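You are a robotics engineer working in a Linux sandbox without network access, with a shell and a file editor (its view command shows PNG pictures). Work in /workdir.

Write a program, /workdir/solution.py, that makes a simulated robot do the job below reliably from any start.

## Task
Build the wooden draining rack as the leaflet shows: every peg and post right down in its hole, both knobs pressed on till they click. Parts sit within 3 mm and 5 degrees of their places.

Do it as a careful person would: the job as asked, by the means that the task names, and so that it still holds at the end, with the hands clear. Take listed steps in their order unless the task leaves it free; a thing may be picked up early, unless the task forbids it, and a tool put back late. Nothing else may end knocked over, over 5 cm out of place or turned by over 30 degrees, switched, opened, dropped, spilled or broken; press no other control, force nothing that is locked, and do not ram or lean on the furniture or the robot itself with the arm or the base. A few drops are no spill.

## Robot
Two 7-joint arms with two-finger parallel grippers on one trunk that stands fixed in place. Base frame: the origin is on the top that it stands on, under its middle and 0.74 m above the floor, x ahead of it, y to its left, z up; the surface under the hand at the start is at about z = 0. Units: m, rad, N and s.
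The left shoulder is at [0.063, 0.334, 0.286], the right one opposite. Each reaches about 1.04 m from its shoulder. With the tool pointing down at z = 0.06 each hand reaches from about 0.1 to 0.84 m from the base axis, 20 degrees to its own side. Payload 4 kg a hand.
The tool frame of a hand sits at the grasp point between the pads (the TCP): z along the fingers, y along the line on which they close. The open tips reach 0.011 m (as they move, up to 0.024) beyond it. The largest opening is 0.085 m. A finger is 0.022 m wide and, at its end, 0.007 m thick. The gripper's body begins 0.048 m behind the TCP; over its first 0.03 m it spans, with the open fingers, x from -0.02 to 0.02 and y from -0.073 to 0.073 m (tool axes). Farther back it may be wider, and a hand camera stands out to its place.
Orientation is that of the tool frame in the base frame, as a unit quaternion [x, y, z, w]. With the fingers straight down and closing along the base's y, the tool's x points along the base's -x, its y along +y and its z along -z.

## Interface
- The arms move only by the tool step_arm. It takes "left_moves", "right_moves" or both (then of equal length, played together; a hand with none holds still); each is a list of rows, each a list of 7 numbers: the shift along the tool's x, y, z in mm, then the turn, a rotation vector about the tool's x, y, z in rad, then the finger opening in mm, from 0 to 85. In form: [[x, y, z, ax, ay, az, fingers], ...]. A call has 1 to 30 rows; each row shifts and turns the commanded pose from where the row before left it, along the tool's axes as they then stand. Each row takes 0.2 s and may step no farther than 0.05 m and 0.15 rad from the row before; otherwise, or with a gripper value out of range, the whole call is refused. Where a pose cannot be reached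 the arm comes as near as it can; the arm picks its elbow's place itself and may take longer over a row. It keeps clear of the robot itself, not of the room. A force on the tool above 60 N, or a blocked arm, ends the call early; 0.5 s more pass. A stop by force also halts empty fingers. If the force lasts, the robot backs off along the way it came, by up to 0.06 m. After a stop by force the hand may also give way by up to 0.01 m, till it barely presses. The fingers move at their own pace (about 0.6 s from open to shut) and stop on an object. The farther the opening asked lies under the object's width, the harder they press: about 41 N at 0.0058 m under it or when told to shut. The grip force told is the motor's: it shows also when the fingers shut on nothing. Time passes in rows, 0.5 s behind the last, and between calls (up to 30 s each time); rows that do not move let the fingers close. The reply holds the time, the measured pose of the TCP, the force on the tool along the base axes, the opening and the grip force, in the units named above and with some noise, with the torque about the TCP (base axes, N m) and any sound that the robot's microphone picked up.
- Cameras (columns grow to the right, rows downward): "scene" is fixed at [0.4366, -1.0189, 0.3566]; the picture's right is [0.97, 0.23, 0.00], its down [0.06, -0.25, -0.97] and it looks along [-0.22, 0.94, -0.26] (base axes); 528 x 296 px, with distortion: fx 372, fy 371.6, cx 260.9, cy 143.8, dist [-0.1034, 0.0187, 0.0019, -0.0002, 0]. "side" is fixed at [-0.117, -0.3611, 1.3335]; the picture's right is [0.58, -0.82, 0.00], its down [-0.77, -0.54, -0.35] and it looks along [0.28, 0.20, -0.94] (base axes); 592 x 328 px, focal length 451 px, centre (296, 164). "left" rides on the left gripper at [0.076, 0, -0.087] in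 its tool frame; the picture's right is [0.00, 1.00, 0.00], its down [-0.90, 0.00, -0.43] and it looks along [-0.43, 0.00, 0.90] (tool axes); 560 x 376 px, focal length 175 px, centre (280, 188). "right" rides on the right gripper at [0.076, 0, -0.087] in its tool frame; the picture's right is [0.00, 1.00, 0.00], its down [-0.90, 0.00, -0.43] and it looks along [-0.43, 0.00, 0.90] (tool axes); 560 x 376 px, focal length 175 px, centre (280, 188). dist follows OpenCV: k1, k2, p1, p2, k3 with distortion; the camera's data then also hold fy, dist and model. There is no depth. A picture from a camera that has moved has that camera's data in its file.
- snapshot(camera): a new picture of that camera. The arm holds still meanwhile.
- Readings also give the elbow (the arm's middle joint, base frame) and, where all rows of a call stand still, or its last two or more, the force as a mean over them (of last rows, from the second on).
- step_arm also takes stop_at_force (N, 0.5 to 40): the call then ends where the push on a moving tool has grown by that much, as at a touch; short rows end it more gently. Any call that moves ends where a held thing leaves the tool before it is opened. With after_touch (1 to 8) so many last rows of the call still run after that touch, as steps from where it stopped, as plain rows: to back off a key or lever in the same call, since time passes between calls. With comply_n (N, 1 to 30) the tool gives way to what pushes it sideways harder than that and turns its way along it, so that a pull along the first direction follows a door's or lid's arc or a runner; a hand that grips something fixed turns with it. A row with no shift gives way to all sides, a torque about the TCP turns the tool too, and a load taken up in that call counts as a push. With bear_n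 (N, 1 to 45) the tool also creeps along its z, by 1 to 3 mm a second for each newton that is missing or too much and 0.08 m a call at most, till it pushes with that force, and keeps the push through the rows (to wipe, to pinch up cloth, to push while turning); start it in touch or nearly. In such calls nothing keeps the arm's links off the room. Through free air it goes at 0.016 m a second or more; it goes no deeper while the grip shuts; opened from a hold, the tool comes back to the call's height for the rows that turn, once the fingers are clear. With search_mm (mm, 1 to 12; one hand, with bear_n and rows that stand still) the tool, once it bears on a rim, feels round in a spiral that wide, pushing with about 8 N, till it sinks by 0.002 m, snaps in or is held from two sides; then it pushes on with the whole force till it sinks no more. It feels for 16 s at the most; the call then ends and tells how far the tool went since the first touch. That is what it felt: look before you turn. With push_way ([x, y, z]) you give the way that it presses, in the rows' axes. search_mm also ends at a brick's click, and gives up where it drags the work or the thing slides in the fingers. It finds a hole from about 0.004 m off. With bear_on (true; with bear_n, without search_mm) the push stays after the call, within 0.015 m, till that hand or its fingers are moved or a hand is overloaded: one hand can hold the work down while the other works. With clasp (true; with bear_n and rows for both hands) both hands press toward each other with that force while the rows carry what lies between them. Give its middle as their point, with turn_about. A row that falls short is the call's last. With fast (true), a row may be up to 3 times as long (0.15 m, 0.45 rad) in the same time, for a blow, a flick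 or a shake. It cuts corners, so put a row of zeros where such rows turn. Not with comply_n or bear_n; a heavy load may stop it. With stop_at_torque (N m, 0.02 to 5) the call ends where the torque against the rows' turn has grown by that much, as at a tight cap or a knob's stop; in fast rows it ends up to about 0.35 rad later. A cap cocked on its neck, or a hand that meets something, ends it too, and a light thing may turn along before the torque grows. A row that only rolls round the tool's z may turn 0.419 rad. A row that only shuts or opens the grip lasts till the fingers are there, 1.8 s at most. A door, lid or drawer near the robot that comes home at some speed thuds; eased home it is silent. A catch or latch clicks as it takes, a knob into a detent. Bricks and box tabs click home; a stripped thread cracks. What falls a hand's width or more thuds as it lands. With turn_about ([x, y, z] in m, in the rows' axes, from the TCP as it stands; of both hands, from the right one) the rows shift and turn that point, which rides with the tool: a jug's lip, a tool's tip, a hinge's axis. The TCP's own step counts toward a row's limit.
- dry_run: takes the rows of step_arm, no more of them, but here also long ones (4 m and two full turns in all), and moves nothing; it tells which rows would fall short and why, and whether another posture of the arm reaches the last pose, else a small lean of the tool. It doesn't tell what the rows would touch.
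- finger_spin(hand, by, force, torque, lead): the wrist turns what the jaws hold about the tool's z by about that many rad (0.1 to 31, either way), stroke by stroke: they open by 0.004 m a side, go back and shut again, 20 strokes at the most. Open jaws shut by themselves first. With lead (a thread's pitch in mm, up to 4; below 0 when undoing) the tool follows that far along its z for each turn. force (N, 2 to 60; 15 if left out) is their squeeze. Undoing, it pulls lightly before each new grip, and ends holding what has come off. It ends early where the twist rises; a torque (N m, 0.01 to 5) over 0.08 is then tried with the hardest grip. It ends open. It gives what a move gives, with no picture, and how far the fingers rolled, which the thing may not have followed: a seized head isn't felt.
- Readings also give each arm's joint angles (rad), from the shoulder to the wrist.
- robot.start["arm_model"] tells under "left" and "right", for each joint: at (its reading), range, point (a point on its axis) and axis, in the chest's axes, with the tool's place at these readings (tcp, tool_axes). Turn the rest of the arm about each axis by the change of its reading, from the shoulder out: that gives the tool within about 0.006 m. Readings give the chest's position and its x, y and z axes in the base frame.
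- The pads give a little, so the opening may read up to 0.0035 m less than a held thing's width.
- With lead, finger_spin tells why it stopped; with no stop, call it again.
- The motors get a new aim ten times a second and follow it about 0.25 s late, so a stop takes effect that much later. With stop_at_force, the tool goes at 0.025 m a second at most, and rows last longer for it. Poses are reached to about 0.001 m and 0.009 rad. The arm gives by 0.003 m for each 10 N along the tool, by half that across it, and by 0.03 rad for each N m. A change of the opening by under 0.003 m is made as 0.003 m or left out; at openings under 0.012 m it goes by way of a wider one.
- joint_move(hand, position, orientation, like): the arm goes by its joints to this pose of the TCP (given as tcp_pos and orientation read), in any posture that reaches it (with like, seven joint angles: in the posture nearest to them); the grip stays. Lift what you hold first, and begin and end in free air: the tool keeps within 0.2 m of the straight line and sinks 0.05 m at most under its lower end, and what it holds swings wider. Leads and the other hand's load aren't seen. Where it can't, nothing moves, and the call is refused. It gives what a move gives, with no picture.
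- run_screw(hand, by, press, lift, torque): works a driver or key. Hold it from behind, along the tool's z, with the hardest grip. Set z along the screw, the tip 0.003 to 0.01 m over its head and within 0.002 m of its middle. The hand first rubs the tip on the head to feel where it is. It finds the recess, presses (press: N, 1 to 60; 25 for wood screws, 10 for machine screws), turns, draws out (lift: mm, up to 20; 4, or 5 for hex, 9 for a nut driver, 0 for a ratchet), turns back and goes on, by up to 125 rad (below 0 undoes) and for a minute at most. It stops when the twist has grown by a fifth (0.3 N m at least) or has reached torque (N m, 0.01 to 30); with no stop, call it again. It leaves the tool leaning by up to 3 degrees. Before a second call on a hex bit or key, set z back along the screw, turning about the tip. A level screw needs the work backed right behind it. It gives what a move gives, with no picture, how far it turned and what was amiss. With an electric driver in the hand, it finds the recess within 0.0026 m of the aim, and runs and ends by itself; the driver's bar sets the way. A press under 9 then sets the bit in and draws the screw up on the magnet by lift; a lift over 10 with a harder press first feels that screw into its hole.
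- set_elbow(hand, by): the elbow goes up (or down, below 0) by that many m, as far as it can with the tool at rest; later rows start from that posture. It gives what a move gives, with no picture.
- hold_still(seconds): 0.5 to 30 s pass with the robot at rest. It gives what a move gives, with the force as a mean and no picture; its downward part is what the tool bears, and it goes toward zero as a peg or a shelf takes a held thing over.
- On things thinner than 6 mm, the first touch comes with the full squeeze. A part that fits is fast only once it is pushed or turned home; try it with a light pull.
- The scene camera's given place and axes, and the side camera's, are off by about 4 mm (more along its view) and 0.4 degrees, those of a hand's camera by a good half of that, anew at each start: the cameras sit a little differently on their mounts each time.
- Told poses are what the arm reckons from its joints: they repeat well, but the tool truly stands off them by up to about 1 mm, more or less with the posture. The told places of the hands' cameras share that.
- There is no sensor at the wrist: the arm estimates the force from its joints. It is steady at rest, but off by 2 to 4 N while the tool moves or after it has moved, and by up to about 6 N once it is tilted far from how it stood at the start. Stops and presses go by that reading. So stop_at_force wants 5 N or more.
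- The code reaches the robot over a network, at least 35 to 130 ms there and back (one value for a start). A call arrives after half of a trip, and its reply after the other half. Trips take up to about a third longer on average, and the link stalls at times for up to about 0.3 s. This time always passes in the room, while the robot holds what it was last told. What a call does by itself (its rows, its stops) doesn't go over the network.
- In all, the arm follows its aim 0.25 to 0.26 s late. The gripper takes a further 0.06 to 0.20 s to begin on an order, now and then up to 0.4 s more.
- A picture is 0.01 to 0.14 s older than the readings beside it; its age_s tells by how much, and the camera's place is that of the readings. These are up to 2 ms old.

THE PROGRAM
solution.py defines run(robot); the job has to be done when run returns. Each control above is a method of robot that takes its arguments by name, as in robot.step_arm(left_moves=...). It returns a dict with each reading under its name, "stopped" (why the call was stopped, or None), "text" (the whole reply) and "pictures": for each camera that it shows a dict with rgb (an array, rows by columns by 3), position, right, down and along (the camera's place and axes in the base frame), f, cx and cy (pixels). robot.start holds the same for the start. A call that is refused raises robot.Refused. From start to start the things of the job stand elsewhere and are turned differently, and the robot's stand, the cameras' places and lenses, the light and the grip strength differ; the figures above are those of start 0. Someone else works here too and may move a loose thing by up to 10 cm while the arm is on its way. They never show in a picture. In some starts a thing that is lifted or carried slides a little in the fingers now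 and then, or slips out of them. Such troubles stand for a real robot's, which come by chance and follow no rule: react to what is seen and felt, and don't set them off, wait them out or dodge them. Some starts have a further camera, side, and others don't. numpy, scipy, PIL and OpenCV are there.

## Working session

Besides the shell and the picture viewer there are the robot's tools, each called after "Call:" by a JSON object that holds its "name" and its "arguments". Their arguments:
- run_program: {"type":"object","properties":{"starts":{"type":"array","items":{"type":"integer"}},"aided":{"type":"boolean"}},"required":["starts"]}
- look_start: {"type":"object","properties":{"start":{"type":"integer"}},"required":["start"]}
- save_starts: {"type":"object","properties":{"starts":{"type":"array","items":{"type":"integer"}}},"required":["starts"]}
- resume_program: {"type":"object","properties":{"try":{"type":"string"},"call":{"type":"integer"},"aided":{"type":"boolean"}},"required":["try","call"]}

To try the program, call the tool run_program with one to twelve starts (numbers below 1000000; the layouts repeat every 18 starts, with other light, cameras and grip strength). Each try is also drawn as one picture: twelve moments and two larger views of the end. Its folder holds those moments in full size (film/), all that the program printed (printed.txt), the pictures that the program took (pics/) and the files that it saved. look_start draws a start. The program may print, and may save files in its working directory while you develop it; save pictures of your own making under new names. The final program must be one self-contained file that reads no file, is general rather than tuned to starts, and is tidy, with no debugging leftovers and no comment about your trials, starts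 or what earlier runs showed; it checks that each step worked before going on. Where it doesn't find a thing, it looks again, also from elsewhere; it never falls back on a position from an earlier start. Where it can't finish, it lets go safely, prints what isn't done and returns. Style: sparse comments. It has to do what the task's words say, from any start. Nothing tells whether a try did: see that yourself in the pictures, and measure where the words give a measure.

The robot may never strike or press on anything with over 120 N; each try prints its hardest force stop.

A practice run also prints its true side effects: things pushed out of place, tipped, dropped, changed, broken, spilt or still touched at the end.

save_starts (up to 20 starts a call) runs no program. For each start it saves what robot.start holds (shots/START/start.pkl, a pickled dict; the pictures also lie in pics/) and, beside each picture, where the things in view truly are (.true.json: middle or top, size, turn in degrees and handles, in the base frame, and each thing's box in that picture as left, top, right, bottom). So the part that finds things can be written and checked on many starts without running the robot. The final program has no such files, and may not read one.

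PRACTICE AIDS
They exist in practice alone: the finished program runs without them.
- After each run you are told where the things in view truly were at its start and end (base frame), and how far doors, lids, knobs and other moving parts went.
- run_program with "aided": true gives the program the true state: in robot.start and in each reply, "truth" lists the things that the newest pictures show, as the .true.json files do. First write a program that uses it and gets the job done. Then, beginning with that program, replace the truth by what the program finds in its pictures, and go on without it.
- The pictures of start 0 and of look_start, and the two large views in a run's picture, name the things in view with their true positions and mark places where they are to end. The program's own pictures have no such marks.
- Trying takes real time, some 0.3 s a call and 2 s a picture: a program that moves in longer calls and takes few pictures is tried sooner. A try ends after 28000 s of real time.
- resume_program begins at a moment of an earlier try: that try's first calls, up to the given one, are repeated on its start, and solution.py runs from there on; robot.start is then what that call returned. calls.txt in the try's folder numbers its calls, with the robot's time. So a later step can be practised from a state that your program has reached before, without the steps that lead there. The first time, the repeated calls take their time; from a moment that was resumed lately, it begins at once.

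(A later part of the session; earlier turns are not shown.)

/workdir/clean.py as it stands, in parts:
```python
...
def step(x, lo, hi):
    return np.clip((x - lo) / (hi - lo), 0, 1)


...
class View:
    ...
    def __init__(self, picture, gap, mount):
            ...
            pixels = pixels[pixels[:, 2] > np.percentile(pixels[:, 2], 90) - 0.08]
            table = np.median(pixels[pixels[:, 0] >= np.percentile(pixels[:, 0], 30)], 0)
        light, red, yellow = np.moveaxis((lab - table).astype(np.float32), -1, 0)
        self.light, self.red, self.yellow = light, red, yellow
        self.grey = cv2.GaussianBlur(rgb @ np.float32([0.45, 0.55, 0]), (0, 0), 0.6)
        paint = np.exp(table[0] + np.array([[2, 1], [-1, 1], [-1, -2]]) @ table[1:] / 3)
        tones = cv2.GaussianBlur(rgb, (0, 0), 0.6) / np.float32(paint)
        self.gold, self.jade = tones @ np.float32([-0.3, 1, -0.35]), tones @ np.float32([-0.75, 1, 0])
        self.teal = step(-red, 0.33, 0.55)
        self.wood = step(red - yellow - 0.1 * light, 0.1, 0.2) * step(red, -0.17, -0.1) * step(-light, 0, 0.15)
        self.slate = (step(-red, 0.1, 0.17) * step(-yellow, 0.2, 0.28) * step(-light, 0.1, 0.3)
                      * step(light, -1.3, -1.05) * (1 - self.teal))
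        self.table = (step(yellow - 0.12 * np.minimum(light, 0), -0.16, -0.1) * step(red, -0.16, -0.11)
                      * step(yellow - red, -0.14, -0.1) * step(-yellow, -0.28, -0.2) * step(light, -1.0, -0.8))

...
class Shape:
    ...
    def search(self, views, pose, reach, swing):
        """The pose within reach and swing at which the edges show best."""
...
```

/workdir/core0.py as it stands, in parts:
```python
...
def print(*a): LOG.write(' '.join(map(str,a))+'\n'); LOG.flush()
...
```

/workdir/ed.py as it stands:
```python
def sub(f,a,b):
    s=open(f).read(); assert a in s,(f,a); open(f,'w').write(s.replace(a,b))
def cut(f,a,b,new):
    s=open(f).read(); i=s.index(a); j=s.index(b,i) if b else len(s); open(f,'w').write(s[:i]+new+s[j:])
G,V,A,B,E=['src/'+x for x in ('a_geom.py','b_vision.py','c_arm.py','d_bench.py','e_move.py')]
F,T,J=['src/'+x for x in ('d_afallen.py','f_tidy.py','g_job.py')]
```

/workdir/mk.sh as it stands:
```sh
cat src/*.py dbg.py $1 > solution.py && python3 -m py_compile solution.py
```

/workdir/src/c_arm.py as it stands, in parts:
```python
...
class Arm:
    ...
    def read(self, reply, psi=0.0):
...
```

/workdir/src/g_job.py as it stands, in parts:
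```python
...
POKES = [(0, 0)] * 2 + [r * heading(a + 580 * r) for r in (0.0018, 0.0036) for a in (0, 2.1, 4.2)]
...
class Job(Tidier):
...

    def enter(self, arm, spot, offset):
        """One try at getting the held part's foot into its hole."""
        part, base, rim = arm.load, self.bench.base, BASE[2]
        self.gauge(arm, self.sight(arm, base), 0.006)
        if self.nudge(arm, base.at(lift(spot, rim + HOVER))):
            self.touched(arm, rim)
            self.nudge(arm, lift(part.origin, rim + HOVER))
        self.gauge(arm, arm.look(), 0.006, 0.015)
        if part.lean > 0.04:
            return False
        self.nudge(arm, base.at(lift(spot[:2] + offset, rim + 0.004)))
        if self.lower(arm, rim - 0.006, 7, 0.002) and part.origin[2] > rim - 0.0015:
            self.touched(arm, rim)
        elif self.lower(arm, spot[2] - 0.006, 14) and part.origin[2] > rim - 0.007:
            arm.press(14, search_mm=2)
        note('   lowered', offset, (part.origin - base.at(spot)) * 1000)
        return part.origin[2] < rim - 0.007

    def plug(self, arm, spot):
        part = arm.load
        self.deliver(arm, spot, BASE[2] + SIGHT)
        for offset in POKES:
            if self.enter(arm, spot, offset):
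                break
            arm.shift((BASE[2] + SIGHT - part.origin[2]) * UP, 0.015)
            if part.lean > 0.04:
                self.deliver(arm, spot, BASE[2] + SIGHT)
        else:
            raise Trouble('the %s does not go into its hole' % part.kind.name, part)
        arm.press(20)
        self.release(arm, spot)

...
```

```bash
cd /workdir; cat > /tmp/e.py <<'EOF'
from ed import *
sub(V, """        self.teal = step(-red, 0.33, 0.55)
""", """        vivid = step(-red, 0.33, 0.55)
        self.teal = vivid * step(yellow, -0.6, -0.45)
""")
sub(V, "* (1 - self.teal))", "* (1 - vivid))")
EOF
PYTHONPATH=. python3 /tmp/e.py; n=$(grep -n TROUBLE runs/030_start539/log.txt | head -1 | cut -d: -f1); sed -n "$((n-135)),$((n+45))p" runs/030_start539/log.txt | cut -c1-170 | grep -v "dry "
```

```text
   gauge [0.184 0.691 0.000] 1.000
      l t478 1 [316.7 -13.3 123.0] 1.671 0.303 F-1,2,1 e617/55 g11.7 foot [316.4 -15.8 33.5] {'stop_a': 8}  
      l t478 1 [316.4 -12.2 123.0] 1.671 0.303 F-1,2,1 e617/55 g11.7 foot [316.1 -14.7 33.5] {'stop_a': 8}  
      l t479 1 [315.4 -13.5 123.0] 1.671 0.302 F-1,2,1 e617/55 g11.7 foot [315.2 -15.9 33.5] {'stop_a': 8}  
      l t480 1 [316.3 -12.3 122.9] 1.671 0.303 F-2,2,1 e617/55 g11.7 foot [316.0 -14.8 33.4] {'stop_a': 8}  
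      l t482 5 [316.5 -12.6 113.4] 1.671 0.303 F-1,2,2 e612/56 g11.7 foot [316.2 -15.1 23.9] {'stop_a': 7}  
      l t484 5 [315.9 -12.3 99.4] 1.670 0.307 F-1,3,2 e606/57 g11.7 foot [315.3 -15.2 9.9] {'stop_a': 14} STOP  the force on the tool changed by as much as was a 
   lowered (0 0) [-0.721 0.066 -0.079]
      l t485 3 [317.1 -12.6 99.3] 1.671 0.311 F-3,4,20 e606/57 g11.7 foot [316.1 -15.9 9.8] {'bear_n': 20}  
RESULT peg [0.107 -0.648 -0.161]
      l t486 2 [317.1 -12.3 99.4] 1.671 0.311 F-1,2,0 e607/56 g26.5    
      l t487 2 [316.4 -12.2 143.9] 1.673 0.301 F2,1,-0 e630/49 g26.5    
    look#77 l
   sight base [-0.035 0.285 -0.352] 0.689
plan peg 2.986 left 0.030 [0.182 0.230 0.097 -1.081 0.450] [0.297 0.021 0.099 0.877 0.450]
      l t491 12 [182.6 40.5 225.3] 0.488 0.370 F1,0,-0 e692/8 g30.4    
      l t494 12 [181.5 229.7 227.4] -1.082 0.456 F-3,-2,-0 e703/1 g30.4    
    look#78 l
   sight holder [-0.078 -0.448 -0.031] 1.000
      l t497 2 [181.3 229.5 149.8] -1.081 0.457 F-1,-1,4 e679/11 g30.4  {'stop_a': 12}  
    look#79 l
   sight holder [0.098 0.182 -0.355] 1.000
      l t498 1 [182.2 230.0 149.8] -1.079 0.448 F-1,-0,3 e681/10 g30.4    
      l t501 2 [181.4 230.1 97.2] -1.080 0.449 F-2,-2,3 e651/19 g30.4  {'stop_a': 8}  
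      l t502 2 [181.5 230.1 97.3] -1.080 0.449 F-2,-2,3 e652/17 g11.7    
      l t503 3 [181.2 229.8 122.7] -1.080 0.449 F1,-0,2 e667/14 g11.7 foot [180.1 231.7 33.4]   
      l t508 18 [296.9 19.9 164.2] 0.875 0.449 F-0,1,2 e623/48 g11.7 foot [295.3 18.2 74.9]   
    look#80 l
   sight base [0.3 0.2 -4.9] 0.954
    look#81 l
   sight base [-0.150 -0.133 0.094] 0.954
   gauge [-1.274 -0.848 -0.000] 1.000
      l t510 1 [297.4 21.7 127.1] 0.873 0.450 F-1,0,0 e606/52 g11.7 foot [294.6 19.1 37.8] {'stop_a': 8}  
      l t511 1 [297.4 21.7 127.0] 0.873 0.450 F-1,0,0 e606/52 g11.7 foot [294.6 19.1 37.7] {'stop_a': 8}  
      l t511 1 [298.4 20.9 127.2] 0.873 0.450 F-1,-0,0 e605/53 g11.7 foot [295.6 18.3 37.9] {'stop_a': 8}  
      l t512 1 [298.1 21.9 127.1] 0.873 0.450 F-2,-0,0 e605/53 g11.7 foot [295.3 19.3 37.8] {'stop_a': 8}  
      l t513 1 [297.2 20.8 127.1] 0.873 0.450 F-1,0,-0 e605/53 g11.7 foot [294.4 18.2 37.8] {'stop_a': 8}  
    look#82 l
   gauge [0.608 0.201 0.000] 0.934
      l t514 1 [297.3 21.6 123.5] 0.873 0.450 F-0,0,0 e604/53 g11.7 foot [295.1 19.2 34.2] {'stop_a': 8}  
      l t516 6 [297.6 21.0 118.2] 0.873 0.450 F-0,1,0 e601/53 g11.7 foot [295.4 18.6 28.9] {'stop_a': 7} STOP  the force on the tool changed by as much as was a 
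   lowered (0 0) [0.3 -0.2 19.5]
      l t517 4 [298.0 21.9 163.2] 0.873 0.450 F-0,1,0 e627/44 g11.7 foot [295.9 19.4 74.5]   
    look#83 l
   sight base [-0.049 0.105 -0.703] 0.948
   gauge [-0.190 0.313 0.000] 1.000
      l t519 1 [297.2 21.1 126.1] 0.875 0.449 F0,0,-1 e606/52 g11.7 foot [294.8 19.1 37.4] {'stop_a': 8}  
    look#84 l
   gauge [0.276 0.263 0.000] 0.953
      l t520 1 [297.6 20.0 123.4] 0.873 0.450 F-0,0,-1 e605/51 g11.7 foot [295.5 18.2 34.7] {'stop_a': 8}  
      l t521 1 [296.4 21.1 123.2] 0.873 0.450 F0,0,-1 e605/52 g11.7 foot [294.4 19.2 34.5] {'stop_a': 8}  
      l t522 1 [296.8 20.9 123.1] 0.873 0.450 F0,0,-1 e605/52 g11.7 foot [294.7 19.1 34.4] {'stop_a': 8}  
      l t523 6 [297.5 21.0 118.0] 0.874 0.449 F-0,2,-1 e602/52 g11.7 foot [295.3 19.4 29.3] {'stop_a': 7} STOP  the force on the tool changed by as much as was a 
   lowered (0 0) [0.2 0.5 19.5]
      l t525 4 [297.2 21.0 163.9] 0.873 0.450 F2,1,-1 e628/43 g11.7 foot [295.1 19.2 75.4]   
    look#85 l
   sight base [-0.165 -0.409 0.492] 0.960
   gauge [-0.216 -1.032 0.000] 1.000
      l t527 1 [297.3 21.3 125.8] 0.875 0.449 F2,0,0 e608/50 g11.7 foot [295.0 18.5 37.3] {'stop_a': 8}  
    look#86 l
   gauge [0.507 0.761 0.000] 0.953
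      l t528 1 [295.5 20.0 122.8] 0.873 0.450 F2,1,0 e607/50 g11.7 foot [293.7 17.9 34.3] {'stop_a': 8}  
      l t528 1 [294.3 20.7 123.0] 0.873 0.450 F1,1,-0 e607/50 g11.7 foot [292.5 18.5 34.5] {'stop_a': 8}  
      l t529 1 [295.4 20.9 123.0] 0.873 0.450 F1,1,-0 e607/50 g11.7 foot [293.6 18.8 34.5] {'stop_a': 8}  
      l t530 1 [294.4 19.5 122.9] 0.873 0.450 F0,1,-0 e607/50 g11.7 foot [292.6 17.4 34.4] {'stop_a': 8}  
      l t531 1 [295.3 21.0 122.8] 0.873 0.450 F0,0,-0 e607/50 g11.7 foot [293.5 18.9 34.3] {'stop_a': 8}  
      l t532 6 [295.5 21.0 119.1] 0.872 0.449 F2,1,1 e605/50 g11.7 foot [293.7 19.0 30.6] {'stop_a': 7} STOP  the force on the tool changed by as much as was a 
   lowered [0.001 0.002] [-1.2 0.5 19.5]
      l t534 4 [295.5 21.2 165.1] 0.873 0.450 F-0,1,0 e631/41 g11.7 foot [293.7 19.1 75.5]   
    look#87 l
   sight base [0.203 0.415 0.429] 0.954
   gauge [-0.935 -0.457 0.000] 1.000
      l t536 1 [297.7 21.4 126.6] 0.875 0.450 F2,2,1 e610/48 g11.7 foot [295.0 18.8 37.0] {'stop_a': 8}  
    look#88 l
   gauge [0.034 -0.157 -0.000] 0.951
      l t536 1 [298.8 20.7 123.9] 0.875 0.450 F1,2,1 e608/48 g11.7 foot [296.1 17.9 34.3] {'stop_a': 8}  
      l t537 1 [298.9 19.8 123.9] 0.873 0.450 F1,2,0 e608/48 g11.7 foot [296.2 17.1 34.3] {'stop_a': 8}  
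      l t539 6 [298.8 19.8 119.4] 0.873 0.450 F0,3,1 e606/48 g11.7 foot [296.1 17.1 29.8] {'stop_a': 7} STOP  the force on the tool changed by as much as was a 
   lowered [-0.002 -0.000] [0.9 -1.8 19.5]
      l t540 4 [298.4 20.2 164.5] 0.873 0.450 F1,3,-1 e631/40 g11.7 foot [295.7 17.4 74.6]   
    look#89 l
   sight base [-0.079 -0.261 -0.562] 0.954
   gauge [-0.327 -0.989 0.000] 1.000
      l t542 1 [298.1 22.4 127.9] 0.875 0.450 F2,1,2 e612/47 g11.7 foot [295.1 18.6 38.0] {'stop_a': 8}  
    look#90 l
   gauge [0.094 0.969 0.000] 0.950
      l t543 1 [298.8 22.5 124.0] 0.875 0.450 F2,1,2 e610/47 g11.7 foot [295.9 19.7 34.1] {'stop_a': 8}  
      l t544 1 [298.8 23.5 124.1] 0.873 0.450 F2,2,2 e610/47 g11.7 foot [295.9 20.7 34.2] {'stop_a': 8}  
      l t546 6 [299.2 23.4 119.5] 0.872 0.449 F2,1,3 e608/47 g11.7 foot [296.3 20.7 29.6] {'stop_a': 7} STOP  the force on the tool changed by as much as was a 
   lowered [0.001 -0.002] [1.2 2.1 19.5]
      l t547 4 [299.2 23.5 164.7] 0.873 0.450 F1,2,-2 e633/39 g11.7 foot [296.3 20.7 74.7]   
    look#91 l
   sight base [-0.117 -0.126 0.296] 0.965
   gauge [-0.641 -1.122 0.000] 1.000
      l t549 1 [298.1 23.0 127.7] 0.873 0.450 F0,1,1 e613/46 g11.7 foot [294.5 19.2 37.7] {'stop_a': 8}  
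      l t550 1 [298.4 21.8 127.6] 0.873 0.450 F0,1,0 e613/45 g11.7 foot [294.8 18.0 37.6] {'stop_a': 8}  
      l t551 1 [298.5 21.9 127.6] 0.873 0.450 F0,1,0 e613/45 g11.7 foot [294.9 18.1 37.6] {'stop_a': 8}  
    look#92 l
   gauge [0.372 0.744 0.000] 0.984
      l t552 1 [296.8 19.1 124.1] 0.873 0.450 F1,0,1 e611/46 g11.7 foot [293.6 16.0 34.1] {'stop_a': 8}  
      l t552 1 [296.0 18.1 124.1] 0.873 0.450 F2,1,1 e611/46 g11.7 foot [292.8 15.0 34.1] {'stop_a': 8}  
      l t553 1 [297.2 18.4 124.1] 0.873 0.450 F1,1,0 e611/45 g11.7 foot [294.0 15.3 34.1] {'stop_a': 8}  
      l t554 1 [295.8 19.2 123.8] 0.873 0.450 F2,1,1 e612/45 g11.7 foot [292.6 16.1 33.8] {'stop_a': 8}  
      l t555 1 [296.0 17.9 124.0] 0.873 0.450 F2,1,1 e611/46 g11.7 foot [292.8 14.8 34.0] {'stop_a': 8}  
      l t556 6 [296.7 18.1 119.3] 0.872 0.447 F2,2,2 e609/46 g11.7 foot [293.7 15.1 29.3] {'stop_a': 7} STOP  the force on the tool changed by as much as was a 
   lowered [-0.002 0.003] [-1.3 -3.4 19.5]
      l t558 4 [296.3 18.4 165.5] 0.873 0.450 F2,1,-1 e634/38 g11.7 foot [293.1 15.2 75.7]   
    look#93 l
   sight base [0.159 0.107 0.012] 0.942
   gauge [0.413 -0.321 0.000] 1.000
      l t560 1 [298.3 21.9 127.1] 0.872 0.449 F-0,2,-0 e614/44 g11.7 foot [295.5 18.5 37.3] {'stop_a': 8}  
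    look#94 l
   gauge [0.231 0.620 -0.000] 0.967
      l t561 1 [300.8 21.2 124.4] 0.872 0.449 F-2,2,0 e612/44 g11.7 foot [298.2 18.5 34.6] {'stop_a': 8}  
      l t562 1 [301.2 21.2 123.9] 0.872 0.449 F-2,1,0 e611/45 g11.7 foot [298.6 18.5 34.1] {'stop_a': 8}  
      l t563 6 [301.7 21.8 119.4] 0.873 0.450 F-0,1,2 e609/45 g11.7 foot [299.2 18.9 29.6] {'stop_a': 7} STOP  the force on the tool changed by as much as was a 
   lowered [-0.002 -0.003] [4.1 0.2 19.5]
      l t565 4 [301.5 21.4 164.9] 0.873 0.450 F-1,2,-0 e634/37 g11.7 foot [299.0 18.5 75.0]   
    look#95 l
   sight base [-0.210 0.086 -0.145] 0.942
   gauge [-0.737 -0.628 0.000] 1.000
      l t567 1 [297.8 22.2 127.5] 0.872 0.449 F-1,1,1 e616/42 g11.7 foot [294.5 18.8 37.6] {'stop_a': 8}  
    look#96 l
   gauge [0.539 0.334 0.000] 0.968
      l t568 1 [295.9 25.7 124.3] 0.875 0.449 F-1,0,-1 e616/42 g11.7 foot [293.1 22.7 34.4] {'stop_a': 8}  
      l t568 1 [296.2 24.5 124.2] 0.872 0.449 F-1,-0,-1 e615/43 g11.7 foot [293.4 21.5 34.3] {'stop_a': 8}  
      l t569 1 [295.2 24.4 124.2] 0.872 0.449 F-1,0,-1 e616/42 g11.7 foot [292.4 21.4 34.3] {'stop_a': 8}  
      l t570 1 [296.1 25.4 124.3] 0.872 0.449 F-1,1,-2 e616/42 g11.7 foot [293.3 22.4 34.4] {'stop_a': 8}  
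      l t571 1 [295.4 24.5 123.9] 0.872 0.449 F-1,1,-2 e616/42 g11.7 foot [292.6 21.5 34.0] {'stop_a': 8}  
      l t572 5 [296.3 24.3 119.3] 0.875 0.449 F1,1,0 e613/43 g11.7 foot [293.5 21.3 29.4] {'stop_a': 7} STOP  the force on the tool changed by as much as was a 
   lowered [0.004 0.000] [-1.4 2.5 19.5]
      l t574 4 [295.9 24.7 164.7] 0.872 0.449 F1,1,-1 e638/35 g11.7 foot [293.1 21.7 74.9]   
TROUBLE the peg does not go into its hole
set peg -5.129 [0.393 0.084 0.090 -1.233 0.428]
      l t578 18 [392.1 83.3 158.7] -1.234 0.431 F-2,-1,-1 e595/18 g11.7 foot [391.5 85.7 68.8]   
      l t581 2 [392.8 84.6 104.2] -1.231 0.431 F-1,-1,1 e571/21 g11.7 foot [392.3 87.0 14.3] {'stop_a': 12}  
      l t584 11 [392.7 83.6 89.5] -1.229 0.430 F-1,-1,2 e564/21 g11.7 foot [392.1 85.9 -0.4] {'stop_a': 6} STOP  the force on the tool changed by as much as was a 
      l t585 2 [392.7 83.6 89.5] -1.229 0.430 F-1,-1,2 e564/21 g26.5    
      l t586 4 [392.6 83.5 135.0] -1.231 0.427 F-1,-1,-0 e587/18 g26.5    
      l t590 16 [340.2 57.4 270.1] -2.630 -0.002 F1,-1,0 e695/-0 g84.6    
    look#97 l
      l t594 17 [440.4 49.9 270.4] -0.639 0.001 F-1,-0,-0 e658/12 g84.6    
    look#98 l
      l t599 17 [404.1 143.7 270.0] 1.368 -0.000 F2,-2,1 e659/36 g84.6    
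    look#99 l
   hunt peg 3 ((0.198 [0.393 0.084 0.048] [0.000 0.000]) (0.024 [0.092 0.040 0.034] [0.275 0.902]) (0.021 [0.042 -0.010 0.006] [0.840 1.571]))
      l t601 2 [400.6 123.6 270.0] 1.365 -0.003 F2,-1,0 e655/38 g84.6    
      l t607 4 [400.8 123.6 144.9] 1.368 0.000 F1,-1,1 e618/53 g84.6  {'stop_a': 12}  
    look#100 l
      l t611 18 [424.4 59.9 219.1] -0.643 0.003 F-1,-1,1 e658/11 g84.6    
    look#101 l
      l t615 17 [357.5 65.1 219.6] -2.639 0.004 F0,-1,-0 e687/0 g84.6    
      l t619 2 [357.1 65.2 144.4] -2.636 0.001 F1,1,3 e670/1 g84.6  {'stop_a': 12}  
    look#102 l
   hunt peg 6 ((0.253 [0.392 0.084 0.048] [-0.000 0.000]))
plan peg 0.810 left 0.030 [0.392 0.083 0.090 -1.437 0.150] [0.295 0.020 0.100 1.476 0.150]
      l t623 12 [392.2 82.5 210.9] -1.439 0.149 F0,-0,-0 e663/6 g30.0    
      l t626 2 [393.0 83.3 141.7] -1.436 0.149 F-0,-1,2 e644/8 g30.0  {'stop_a': 12}  
      l t627 1 [392.8 83.4 141.6] -1.436 0.149 F-0,-1,2 e644/8 g30.0    
      l t629 2 [392.5 82.7 89.9] -1.436 0.149 F0,-0,2 e622/10 g30.0  {'stop_a': 8}  
      l t631 2 [392.5 82.8 89.8] -1.436 0.149 F0,-0,2 e622/10 g12.1    
      l t632 3 [392.1 81.9 115.4] -1.436 0.149 F1,-1,-1 e634/8 g12.1 foot [392.0 83.0 25.6]   
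      l t635 12 [308.9 54.5 158.3] -0.161 0.149 F1,1,-0 e652/18 g12.1 foot [307.8 54.9 68.5]   
      l t638 12 [295.3 19.9 165.2] 1.378 0.148 F0,1,-2 e645/41 g12.1 foot [295.1 18.9 75.4]   
    look#103 l
   sight base [0.151 -0.014 3.114] 0.841
    look#104 l
   sight base [-0.142 -0.073 -0.845] 0.793
```

```bash
cd /workdir; grep -h -B2 -A2 "search': 2" runs/02[7-9]*/log.txt runs/03*/log.txt | cut -c1-260 | head -60
```

```text
(no output)
```

```bash
cd /workdir; python3 - <<'EOF'
import glob,re,numpy as np
# first-poke statistics: z at which the first lowering stopped, and the number of pokes in all
rows=[]
for f in sorted(glob.glob('runs/02[2-9]*/log.txt')+glob.glob('runs/03*/log.txt')):
    L=open(f).read().split('\n'); seq=[]; kind=None
    for i,l in enumerate(L):
        if l.startswith('plan'): kind=l.split()[1]; tilt=l.split(']')[0].split()[-1]; seq=[]
        m=re.search(r"\[(\S+) (\S+) (\S+)\] \S+ \S+ F.*foot \[(\S+) (\S+) (\S+)\] \{'stop_a': 7\}( STOP)?",l)
        if m: seq.append((float(m.group(3)),float(m.group(6)),bool(m.group(7))))
        if (l.startswith('RESULT p') or 'does not go' in l) and seq:
            rows.append((f[5:17],kind,tilt,seq)); seq=[]
print(len(rows), sum(len(r[3])>1 for r in rows))
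for r in rows:
    if len(r[3])>1 or r[3][0][2]: print(r[0],r[1],r[2],' '.join('%.1f/%.1f%s'%(a,b,'' if c else '*') for a,b,c in r[3]))
EOF
```

```text
434 32
022_start396 peg 0.150 118.5/28.4
022_start396 peg 0.150 118.2/28.5 113.3/24.6*
022_start397 peg 0.150 118.3/28.8 112.9/24.1*
022_start397 peg 0.150 118.0/28.2
022_start403 post 0.000 150.7/28.6 151.0/29.8 151.7/30.2 146.8/24.6*
022_start403 peg 0.000 118.2/28.7 113.0/24.3*
022_start403 peg 0.450 118.8/28.7 118.5/29.2 112.7/23.7*
022_start403 peg 0.300 118.2/28.6 112.8/24.1*
022_start408 peg 0.150 118.4/28.5 112.3/23.4*
022_start408 peg 0.450 118.1/28.2
023_start416 peg 0.150 118.5/28.2
023_start417 peg 0.150 118.6/28.3
023_start417 peg 0.450 117.9/28.4
023_start418 peg 0.150 118.2/28.8 112.5/23.8*
023_start418 peg 0.300 118.7/28.8 112.6/23.4*
024_start419 post 0.450 149.8/28.6 144.0/23.7*
024_start422 pot 0.150 106.2/27.9
024_start423 post 0.000 151.0/28.8 150.8/29.3 152.3/31.0 146.6/23.8*
025_start438 post 0.300 152.0/29.0 147.1/24.6*
025_start438 peg 0.450 117.7/28.8 112.1/23.9*
025_start440 peg 0.450 117.3/28.5
025_start440 peg 0.150 118.9/28.8 113.4/24.0*
025_start441 post 0.000 150.4/28.6 150.0/29.1 150.9/30.4 145.8/24.4*
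025_start441 peg 0.150 118.0/28.0
025_start441 pot 0.450 108.5/29.4 103.2/24.2*
025_start442 peg 0.150 118.6/28.5
025_start445 peg 0.150 118.4/28.7 112.6/23.7*
025_start447 post 0.000 151.3/28.4
025_start447 post 0.150 152.0/28.5
025_start447 peg 0.450 118.0/28.7 111.3/22.8*
025_start449 peg 0.450 118.5/28.8 113.3/24.3*
025_start449 peg 0.150 118.5/28.7 112.6/23.6*
025_start449 peg 0.150 118.0/28.1 118.1/28.2 119.0/29.1 118.0/28.5 118.3/28.8 119.0/30.2 119.1/29.6 119.1/29.5
027_start452 peg 0.450 118.3/28.5 112.5/23.7*
027_start452 peg 0.150 118.8/28.5
027_start458 peg 0.300 117.7/28.1
027_start459 peg 0.450 117.6/28.2
027_start466 peg 0.300 118.0/28.3
029_start488 peg 0.150 117.9/28.3
029_start489 post -0.150 151.3/29.5 145.2/23.4*
029_start489 peg 0.450 118.4/29.0 113.4/24.5*
029_start489 peg 0.450 117.8/28.2
029_start490 peg 0.450 118.2/28.8 113.1/24.4*
029_start490 peg 0.300 118.4/28.2
029_start490 peg 0.600 119.0/30.1 113.2/23.7*
029_start493 post 0.000 150.1/28.4
029_start493 peg -0.150 118.7/28.7 120.0/30.8 119.5/28.8 119.9/29.9 114.5/24.1*
029_start493 peg 0.600 117.4/28.4
029_start503 post -0.150 150.0/28.5
029_start503 peg 0.150 120.3/30.2 115.0/24.2*
029_start509 peg 0.450 117.4/28.5
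030_start522 peg 0.300 117.7/28.3
030_start527 peg 0.450 117.8/28.9 111.8/23.5*
030_start529 pot 0.450 131.3/30.1 126.4/24.6*
030_start533 post 0.150 152.0/29.9 146.4/23.9*
030_start539 peg 0.150 118.2/28.3
030_start539 peg 0.450 118.2/28.9 118.0/29.3 119.1/30.6 119.4/29.8 119.5/29.6 119.3/29.3 119.4/29.6 119.3/29.4
```

```bash
cd /workdir; cat > /tmp/e.py <<'EOF'
from ed import *
sub(J, """    def enter(self, arm, spot, offset):
        \"\"\"One try at getting the held part's foot into its hole.\"\"\"
""", """    def enter(self, arm, spot, offset, insist):
        \"\"\"One try at getting the held part's foot into its hole. It pushes on where the foot is in the chamfer.\"\"\"
""")
sub(J, "and part.origin[2] > rim - 0.0015:", "and part.origin[2] > rim - 0.0009 and not insist:")
sub(J, """        for offset in POKES:
            if self.enter(arm, spot, offset):
""", """        for count, offset in enumerate(POKES):
            if self.enter(arm, spot, offset, count == 1):
""")
EOF
PYTHONPATH=. python3 /tmp/e.py; sh mk.sh
```

```text
(no output)
```

Call:
{"name": "run_program", "arguments": {"starts": [539,534,529,449,441,552,547,557]}}

```text
start 539: the program ran to its end; ended at 664 s after 470 calls; force stops 0; side effects: none; picture: runs/031_start539/film.png
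truly, at the start (base frame, m): rack base middle [0.238, 0.025, 0.015], turned 122.0 degrees; plate peg middle [0.18, 0.233, 0.056], turned -90.0 degrees; plate peg middle [0.18, 0.278, 0.056], turned -90.0 degrees; plate peg middle [0.225, 0.232, 0.056], turned -90.0 degrees; plate peg middle [0.225, 0.277, 0.056], turned -90.0 degrees; plate peg middle [0.27, 0.232, 0.056], turned -90.0 degrees; plate peg middle [0.27, 0.277, 0.056], turned -90.0 degrees; plate peg middle [0.315, 0.232, 0.056], turned -90.0 degrees; plate peg middle [0.315, 0.277, 0.056], turned -90.0 degrees; rail post middle [0.36, 0.231, 0.089], turned -90.0 degrees; rail post middle [0.36, 0.276, 0.089], turned -90.0 degrees; cloth rail middle [0.422, 0.03, 0.007], turned 86.0 degrees; cutlery pot middle [0.448, -0.301, 0.048], turned 78.0 degrees; rail knob middle [0.355, -0.21, 0.013], turned -92.0 degrees; rail knob middle [0.265, -0.18, 0.013], turned -175.0 degrees; rack leaflet middle [0.605, 0.02, 0.133], turned -88.0 degrees
truly, at the end (base frame, m): rack base middle [0.238, 0.025, 0.015], turned 122.0 degrees; plate peg middle [0.295, 0.019, 0.058], turned 22.0 degrees; plate peg middle [0.274, 0.053, 0.058], turned -22.0 degrees; plate peg middle [0.337, -0.049, 0.058], turned -68.0 degrees; plate peg middle [0.316, -0.014, 0.058], turned 17.0 degrees; plate peg middle [0.246, -0.011, 0.058], turned -29.0 degrees; plate peg middle [0.225, 0.023, 0.058], turned -58.0 degrees; plate peg middle [0.288, -0.079, 0.058], turned 13.0 degrees; plate peg middle [0.267, -0.045, 0.058], turned -59.0 degrees; rail post middle [0.26, -0.111, 0.091], turned -46.0 degrees; rail post middle [0.126, 0.107, 0.091], turned -154.0 degrees; cloth rail middle [0.193, -0.002, 0.152], turned 122.0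 degrees; cutlery pot middle [0.21, 0.107, 0.058], turned 36.0 degrees; rail knob middle [0.26, -0.111, 0.172], turned -165.0 degrees; rail knob middle [0.126, 0.107, 0.172], turned 168.0 degrees; plinth ring middle [0.273, -0.765, 0.007], turned -90.0 degrees
truly, parts that move: white pizza box lid flap turns from 90 (shut) to 0 (open) degrees: 0 at the start, 0 to 0 on the way, 0 at the end

start 534: the program ran to its end; ended at 694 s after 461 calls; force stops 0; side effects: none; picture: runs/031_start534/film.png
truly, at the start (base frame, m): rack base middle [0.246, 0.111, 0.015], turned 87.0 degrees; plate peg middle [0.179, 0.361, 0.056], turned -95.0 degrees; plate peg middle [0.183, 0.406, 0.056], turned -95.0 degrees; plate peg middle [0.224, 0.357, 0.056], turned -95.0 degrees; plate peg middle [0.228, 0.402, 0.056], turned -95.0 degrees; plate peg middle [0.269, 0.354, 0.056], turned -95.0 degrees; plate peg middle [0.273, 0.398, 0.056], turned -95.0 degrees; plate peg middle [0.314, 0.35, 0.056], turned -95.0 degrees; plate peg middle [0.318, 0.395, 0.056], turned -95.0 degrees; rail post middle [0.359, 0.346, 0.089], turned -95.0 degrees; rail post middle [0.363, 0.391, 0.089], turned -95.0 degrees; cloth rail middle [0.388, 0.155, 0.007], turned -91.0 degrees; cutlery pot middle [0.113, -0.102, 0.048], turned 137.0 degrees; rail knob middle [0.36, -0.135, 0.013], turned 40.0 degrees; rail knob middle [0.268, -0.204, 0.013], turned -104.0 degrees; rack leaflet middle [0.591, 0.18, 0.133], turned -91.0 degrees
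truly, at the end (base frame, m): rack base middle [0.246, 0.111, 0.015], turned 87.0 degrees; plate peg middle [0.29, 0.074, 0.058], turned -54.0 degrees; plate peg middle [0.292, 0.114, 0.058], turned -55.0 degrees; plate peg middle [0.287, -0.006, 0.058], turned -120.0 degrees; plate peg middle [0.289, 0.034, 0.058], turned -43.0 degrees; plate peg middle [0.233, 0.076, 0.058], turned -38.0 degrees; plate peg middle [0.234, 0.116, 0.058], turned -106.0 degrees; plate peg middle [0.229, -0.004, 0.058], turned -53.0 degrees; plate peg middle [0.231, 0.036, 0.058], turned -105.0 degrees; rail post middle [0.188, -0.015, 0.091], turned -55.0 degrees; rail post middle [0.2, 0.241, 0.091], turned -139.0 degrees; cloth rail middle [0.195, 0.113, 0.152], turned -93.0 degrees; cutlery pot middle [0.27, 0.195, 0.058], turned 141.0 degrees; rail knob middle [0.188, -0.015, 0.172], turned 139.0 degrees; rail knob middle [0.2, 0.241, 0.172], turned 143.0 degrees; plinth ring middle [0.273, -0.665, 0.007], turned -90.0 degrees

start 529: the program ran to its end; ended at 989 s after 598 calls; force stops 0; side effects: none; picture: runs/031_start529/film.png
truly, at the start (base frame, m): rack base middle [0.142, -0.168, 0.015], turned 8.0 degrees; plate peg middle [0.173, 0.084, 0.056], turned -129.0 degrees; plate peg middle [0.202, 0.119, 0.056], turned -129.0 degrees; plate peg middle [0.208, 0.056, 0.056], turned -129.0 degrees; plate peg middle [0.236, 0.091, 0.056], turned -129.0 degrees; plate peg middle [0.243, 0.028, 0.056], turned -129.0 degrees; plate peg middle [0.271, 0.063, 0.056], turned -129.0 degrees; plate peg middle [0.278, 0.0, 0.056], turned -129.0 degrees; plate peg middle [0.306, 0.035, 0.056], turned -129.0 degrees; rail post middle [0.313,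 -0.029, 0.089], turned -129.0 degrees; rail post middle [0.341, 0.006, 0.089], turned -129.0 degrees; cloth rail middle [0.392, -0.242, 0.007], turned -83.0 degrees; cutlery pot middle [0.291, -0.407, 0.048], turned 179.0 degrees; rail knob middle [0.163, -0.293, 0.013], turned -88.0 degrees; rail knob middle [0.073, -0.42, 0.013], turned -2.0 degrees; rack leaflet middle [0.548, -0.111, 0.133], turned -88.0 degrees
truly, at the end (base frame, m): rack base middle [0.142, -0.168, 0.015], turned 8.0 degrees; plate peg middle [0.113, -0.218, 0.058], turned -77.0 degrees; plate peg middle [0.153, -0.213, 0.058], turned -158.0 degrees; plate peg middle [0.034, -0.229, 0.058], turned 0.0 degrees; plate peg middle [0.074, -0.223, 0.058], turned -125.0 degrees; plate peg middle [0.106, -0.161, 0.058], turned -156.0 degrees; plate peg middle [0.146, -0.155, 0.058], turned -162.0 degrees; plate peg middle [0.027, -0.171, 0.058], turned 33.0 degrees; plate peg middle [0.066, -0.166, 0.058], turned -174.0 degrees; rail post middle [0.008, -0.134, 0.091], turned -173.0 degrees; rail post middle [0.262, -0.1, 0.091], turned -143.0 degrees; cloth rail middle [0.135, -0.117, 0.152], turned -172.0 degrees; cutlery pot middle [0.229, -0.176, 0.058], turned 74.0 degrees; rail knob middle [0.008, -0.134, 0.172], turned -74.0 degrees; rail knob middle [0.262, -0.1, 0.172], turned 55.0 degrees; swivel spout middle [0.312, -0.54, 0.057], turned -180.0 degrees
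truly, parts that move: white pizza box lid turns from 90 (shut) to 0 (open) degrees: 0 at the start, 0 to 0 on the way, 0 at the end
Looking again: the rail is not where it was

start 449: the program ran to its end; ended at 671 s after 458 calls; force stops 0; side effects: none; picture: runs/031_start449/film.png
truly, at the start (base frame, m): rack base middle [0.238, 0.025, 0.015], turned 122.0 degrees; plate peg middle [0.18, 0.233, 0.056], turned -90.0 degrees; plate peg middle [0.181, 0.278, 0.056], turned -90.0 degrees; plate peg middle [0.225, 0.232, 0.056], turned -90.0 degrees; plate peg middle [0.226, 0.277, 0.056], turned -90.0 degrees; plate peg middle [0.27, 0.232, 0.056], turned -90.0 degrees; plate peg middle [0.271, 0.277, 0.056], turned -90.0 degrees; plate peg middle [0.315, 0.232, 0.056], turned -90.0 degrees; plate peg middle [0.316, 0.277, 0.056], turned -90.0 degrees; rail post middle [0.36, 0.231, 0.089], turned -90.0 degrees; rail post middle [0.361, 0.276, 0.089], turned -90.0 degrees; cloth rail middle [0.422, 0.029, 0.007], turned 86.0 degrees; cutlery pot middle [0.448, -0.301, 0.048], turned 78.0 degrees; rail knob middle [0.355, -0.21, 0.013], turned -92.0 degrees; rail knob middle [0.265, -0.181, 0.013], turned -175.0 degrees; rack leaflet middle [0.605, 0.02, 0.133], turned -88.0 degrees
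truly, at the end (base frame, m): rack base middle [0.238, 0.025, 0.015], turned 122.0 degrees; plate peg middle [0.295, 0.02, 0.058], turned 28.0 degrees; plate peg middle [0.274, 0.053, 0.058], turned -22.0 degrees; plate peg middle [0.337, -0.049, 0.058], turned -69.0 degrees; plate peg middle [0.316, -0.015, 0.058], turned 16.0 degrees; plate peg middle [0.246, -0.011, 0.058], turned -18.0 degrees; plate peg middle [0.224, 0.023, 0.058], turned -57.0 degrees; plate peg middle [0.288, -0.079, 0.058], turned 12.0 degrees; plate peg middle [0.267, -0.045, 0.058], turned -54.0 degrees; rail post middle [0.26, -0.111, 0.091], turned -70.0 degrees; rail post middle [0.126, 0.107, 0.091], turned -154.0 degrees; cloth rail middle [0.194, -0.003, 0.152], turned 121.0 degrees; cutlery pot middle [0.21, 0.108, 0.058], turned 42.0 degrees; rail knob middle [0.126, 0.107, 0.172], turned -70.0 degrees; rail knob middle [0.26, -0.111, 0.172], turned 164.0 degrees; plinth ring middle [0.273, -0.765, 0.007], turned -90.0 degrees
truly, parts that move: white pizza box lid flap turns from 90 (shut) to 0 (open) degrees: 0 at the start, 0 to 0 on the way, 0 at the end

start 441: the program ran to its end; ended at 686 s after 454 calls; force stops 0; side effects: none; picture: runs/031_start441/film.png
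truly, at the start (base frame, m): rack base middle [0.202, -0.075, 0.015], turned -88.0 degrees; plate peg middle [0.279, 0.228, 0.056], turned -123.0 degrees; plate peg middle [0.304, 0.266, 0.056], turned -123.0 degrees; plate peg middle [0.317, 0.204, 0.056], turned -123.0 degrees; plate peg middle [0.341, 0.241, 0.056], turned -123.0 degrees; plate peg middle [0.355, 0.179, 0.056], turned -123.0 degrees; plate peg middle [0.379, 0.217, 0.056], turned -123.0 degrees; plate peg middle [0.393, 0.155, 0.056], turned -123.0 degrees; plate peg middle [0.417, 0.193, 0.056], turned -123.0 degrees; rail post middle [0.43, 0.13, 0.089], turned -123.0 degrees; rail post middle [0.455, 0.168, 0.089], turned -123.0 degrees; cloth rail middle [0.416, -0.106, 0.007], turned -128.0 degrees; cutlery pot middle [0.341, -0.341, 0.048], turned -5.0 degrees; rail knob middle [0.201, -0.288, 0.013], turned -114.0 degrees; rail knob middle [0.334, -0.262, 0.013], turned -98.0 degrees; rack leaflet middle [0.637, -0.09, 0.133], turned -90.0 degrees
truly, at the end (base frame, m): rack base middle [0.202, -0.075, 0.015], turned -88.0 degrees; plate peg middle [0.154, -0.042, 0.058], turned -131.0 degrees; plate peg middle [0.156, -0.082, 0.058], turned 147.0 degrees; plate peg middle [0.151, 0.038, 0.058], turned 105.0 degrees; plate peg middle [0.153, -0.002, 0.058], turned 140.0 degrees; plate peg middle [0.213, -0.04, 0.058], turned 128.0 degrees; plate peg middle [0.214, -0.08, 0.058], turned 78.0 degrees; plate peg middle [0.21, 0.04, 0.058], turned 144.0 degrees; plate peg middle [0.211, 0.0, 0.058], turned 84.0 degrees; rail post middle [0.249, 0.055, 0.091], turned -133.0 degrees; rail post middle [0.258, -0.201, 0.091], turned -173.0 degrees; cloth rail middle [0.254, -0.074,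 0.152], turned -88.0 degrees; cutlery pot middle [0.186, -0.161, 0.058], turned 72.0 degrees; rail knob middle [0.258, -0.201, 0.172], turned -79.0 degrees; rail knob middle [0.249, 0.055, 0.172], turned -9.0 degrees; base seal middle [0.288, -0.58, 0.023], turned -90.0 degrees
truly, parts that move: white pizza box right lid wing turns from 90 (shut) to 0 (open) degrees: 0 at the start, 0 to 0 on the way, 0 at the end

start 552: the program ran to its end; ended at 682 s after 459 calls; force stops 0; side effects: none; picture: runs/031_start552/film.png
truly, at the start (base frame, m): rack base middle [0.246, 0.111, 0.015], turned 87.0 degrees; plate peg middle [0.18, 0.361, 0.056], turned -95.0 degrees; plate peg middle [0.183, 0.406, 0.056], turned -95.0 degrees; plate peg middle [0.224, 0.357, 0.056], turned -95.0 degrees; plate peg middle [0.228, 0.402, 0.056], turned -95.0 degrees; plate peg middle [0.269, 0.353, 0.056], turned -95.0 degrees; plate peg middle [0.273, 0.398, 0.056], turned -95.0 degrees; plate peg middle [0.314, 0.35, 0.056], turned -95.0 degrees; plate peg middle [0.318, 0.395, 0.056], turned -95.0 degrees; rail post middle [0.359, 0.346, 0.089], turned -95.0 degrees; rail post middle [0.363, 0.391, 0.089], turned -95.0 degrees; cloth rail middle [0.388, 0.155, 0.007], turned -91.0 degrees; cutlery pot middle [0.113, -0.102, 0.048], turned 136.0 degrees; rail knob middle [0.36, -0.136, 0.013], turned 40.0 degrees; rail knob middle [0.268, -0.204, 0.013], turned -104.0 degrees; rack leaflet middle [0.591, 0.18, 0.133], turned -91.0 degrees
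truly, at the end (base frame, m): rack base middle [0.246, 0.111, 0.015], turned 87.0 degrees; plate peg middle [0.291, 0.073, 0.058], turned -31.0 degrees; plate peg middle [0.292, 0.114, 0.058], turned -77.0 degrees; plate peg middle [0.287, -0.006, 0.058], turned -119.0 degrees; plate peg middle [0.289, 0.033, 0.058], turned -44.0 degrees; plate peg middle [0.233, 0.076, 0.058], turned -48.0 degrees; plate peg middle [0.234, 0.116, 0.058], turned -107.0 degrees; plate peg middle [0.229, -0.004, 0.058], turned -59.0 degrees; plate peg middle [0.231, 0.036, 0.058], turned -104.0 degrees; rail post middle [0.188, -0.015, 0.091], turned -51.0 degrees; rail post middle [0.2, 0.241, 0.091], turned 97.0 degrees; cloth rail middle [0.194, 0.114, 0.152], turned -93.0 degrees; cutlery pot middle [0.27, 0.194, 0.058], turned 142.0 degrees; rail knob middle [0.2, 0.241, 0.172], turned 27.0 degrees; rail knob middle [0.188, -0.015, 0.172], turned -106.0 degrees; plinth ring middle [0.273, -0.665, 0.007], turned -90.0 degrees

start 547: the program ran to its end; ended at 1145 s after 701 calls; force stops 0; side effects: none; picture: runs/031_start547/film.png
truly, at the start (base frame, m): rack base middle [0.142, -0.168, 0.015], turned 8.0 degrees; plate peg middle [0.173, 0.084, 0.056], turned -129.0 degrees; plate peg middle [0.202, 0.119, 0.056], turned -129.0 degrees; plate peg middle [0.208, 0.056, 0.056], turned -129.0 degrees; plate peg middle [0.236, 0.091, 0.056], turned -129.0 degrees; plate peg middle [0.243, 0.028, 0.056], turned -129.0 degrees; plate peg middle [0.271, 0.063, 0.056], turned -129.0 degrees; plate peg middle [0.278, 0.0, 0.056], turned -129.0 degrees; plate peg middle [0.306, 0.035, 0.056], turned -129.0 degrees; rail post middle [0.313,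 -0.029, 0.089], turned -129.0 degrees; rail post middle [0.341, 0.006, 0.089], turned -129.0 degrees; cloth rail middle [0.392, -0.242, 0.007], turned -83.0 degrees; cutlery pot middle [0.291, -0.407, 0.048], turned 179.0 degrees; rail knob middle [0.163, -0.293, 0.013], turned -88.0 degrees; rail knob middle [0.073, -0.42, 0.013], turned -2.0 degrees; swivel spout middle [0.312, -0.54, 0.057], turned -180.0 degrees
truly, at the end (base frame, m): rack base middle [0.142, -0.168, 0.015], turned 8.0 degrees; plate peg middle [0.114, -0.218, 0.058], turned -79.0 degrees; plate peg middle [0.154, -0.213, 0.058], turned -156.0 degrees; plate peg middle [0.034, -0.229, 0.058], turned 1.0 degrees; plate peg middle [0.074, -0.224, 0.058], turned -98.0 degrees; plate peg middle [0.106, -0.161, 0.058], turned -155.0 degrees; plate peg middle [0.145, -0.156, 0.058], turned -157.0 degrees; plate peg middle [0.026, -0.172, 0.058], turned 21.0 degrees; plate peg middle [0.066, -0.166, 0.058], turned -174.0 degrees; rail post middle [0.008, -0.134, 0.091], turned -166.0 degrees; rail post middle [0.262, -0.099, 0.091], turned -140.0 degrees; cloth rail middle [0.136, -0.117, 0.152], turned -172.0 degrees; cutlery pot middle [0.229, -0.176, 0.058], turned 80.0 degrees; rail knob middle [0.008, -0.134, 0.172], turned 97.0 degrees; rail knob middle [0.262, -0.099, 0.172], turned 19.0 degrees; swivel spout middle [0.312, -0.54, 0.057], turned -180.0 degrees
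truly, parts that move: white pizza box right lid wing turns from 90 (shut) to 0 (open) degrees: 0 at the start, 0 to 0 on the way, 0 at the end
Looking again: the right arm fell short
Looking again: the knob is not where it was
Looking again: the pot is not between the fingers

start 557: the program ran to its end; ended at 1050 s after 659 calls; force stops 0; side effects: none; picture: runs/031_start557/film.png
truly, at the start (base frame, m): rack base middle [0.238, 0.025, 0.015], turned 122.0 degrees; plate peg middle [0.18, 0.233, 0.056], turned -90.0 degrees; plate peg middle [0.181, 0.278, 0.056], turned -90.0 degrees; plate peg middle [0.225, 0.232, 0.056], turned -90.0 degrees; plate peg middle [0.226, 0.277, 0.056], turned -90.0 degrees; plate peg middle [0.27, 0.232, 0.056], turned -90.0 degrees; plate peg middle [0.271, 0.277, 0.056], turned -90.0 degrees; plate peg middle [0.315, 0.232, 0.056], turned -90.0 degrees; plate peg middle [0.316, 0.277, 0.056], turned -90.0 degrees; rail post middle [0.36, 0.231, 0.089], turned -90.0 degrees; rail post middle [0.361, 0.276, 0.089], turned -90.0 degrees; cloth rail middle [0.422, 0.029, 0.007], turned 86.0 degrees; cutlery pot middle [0.448, -0.301, 0.048], turned 78.0 degrees; rail knob middle [0.355, -0.21, 0.013], turned -92.0 degrees; rail knob middle [0.265, -0.181, 0.013], turned -175.0 degrees; rack leaflet middle [0.605, 0.02, 0.133], turned -88.0 degrees
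truly, at the end (base frame, m): rack base middle [0.238, 0.025, 0.015], turned 122.0 degrees; plate peg middle [0.295, 0.02, 0.058], turned 28.0 degrees; plate peg middle [0.274, 0.053, 0.058], turned -22.0 degrees; plate peg middle [0.337, -0.049, 0.058], turned -73.0 degrees; plate peg middle [0.316, -0.015, 0.058], turned 23.0 degrees; plate peg middle [0.246, -0.011, 0.058], turned -24.0 degrees; plate peg middle [0.225, 0.023, 0.058], turned -58.0 degrees; plate peg middle [0.288, -0.079, 0.058], turned -26.0 degrees; plate peg middle [0.266, -0.045, 0.058], turned -53.0 degrees; rail post middle [0.26, -0.111, 0.091], turned -106.0 degrees; rail post middle [0.126, 0.107, 0.091], turned 109.0 degrees; cloth rail middle [0.193, -0.003, 0.152], turned 121.0 degrees; cutlery pot middle [0.209, 0.108, 0.058], turned -49.0 degrees; rail knob middle [0.126, 0.107, 0.172], turned -87.0 degrees; rail knob middle [0.26, -0.111, 0.172], turned -179.0 degrees; plinth ring middle [0.273, -0.765, 0.007], turned -90.0 degrees
truly, parts that move: white pizza box lid flap turns from 90 (shut) to 0 (open) degrees: 0 at the start, 0 to 0 on the way, 0 at the end
Looking again: the rail is not where it was
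Looking again: the pot slipped out of the fingers
```

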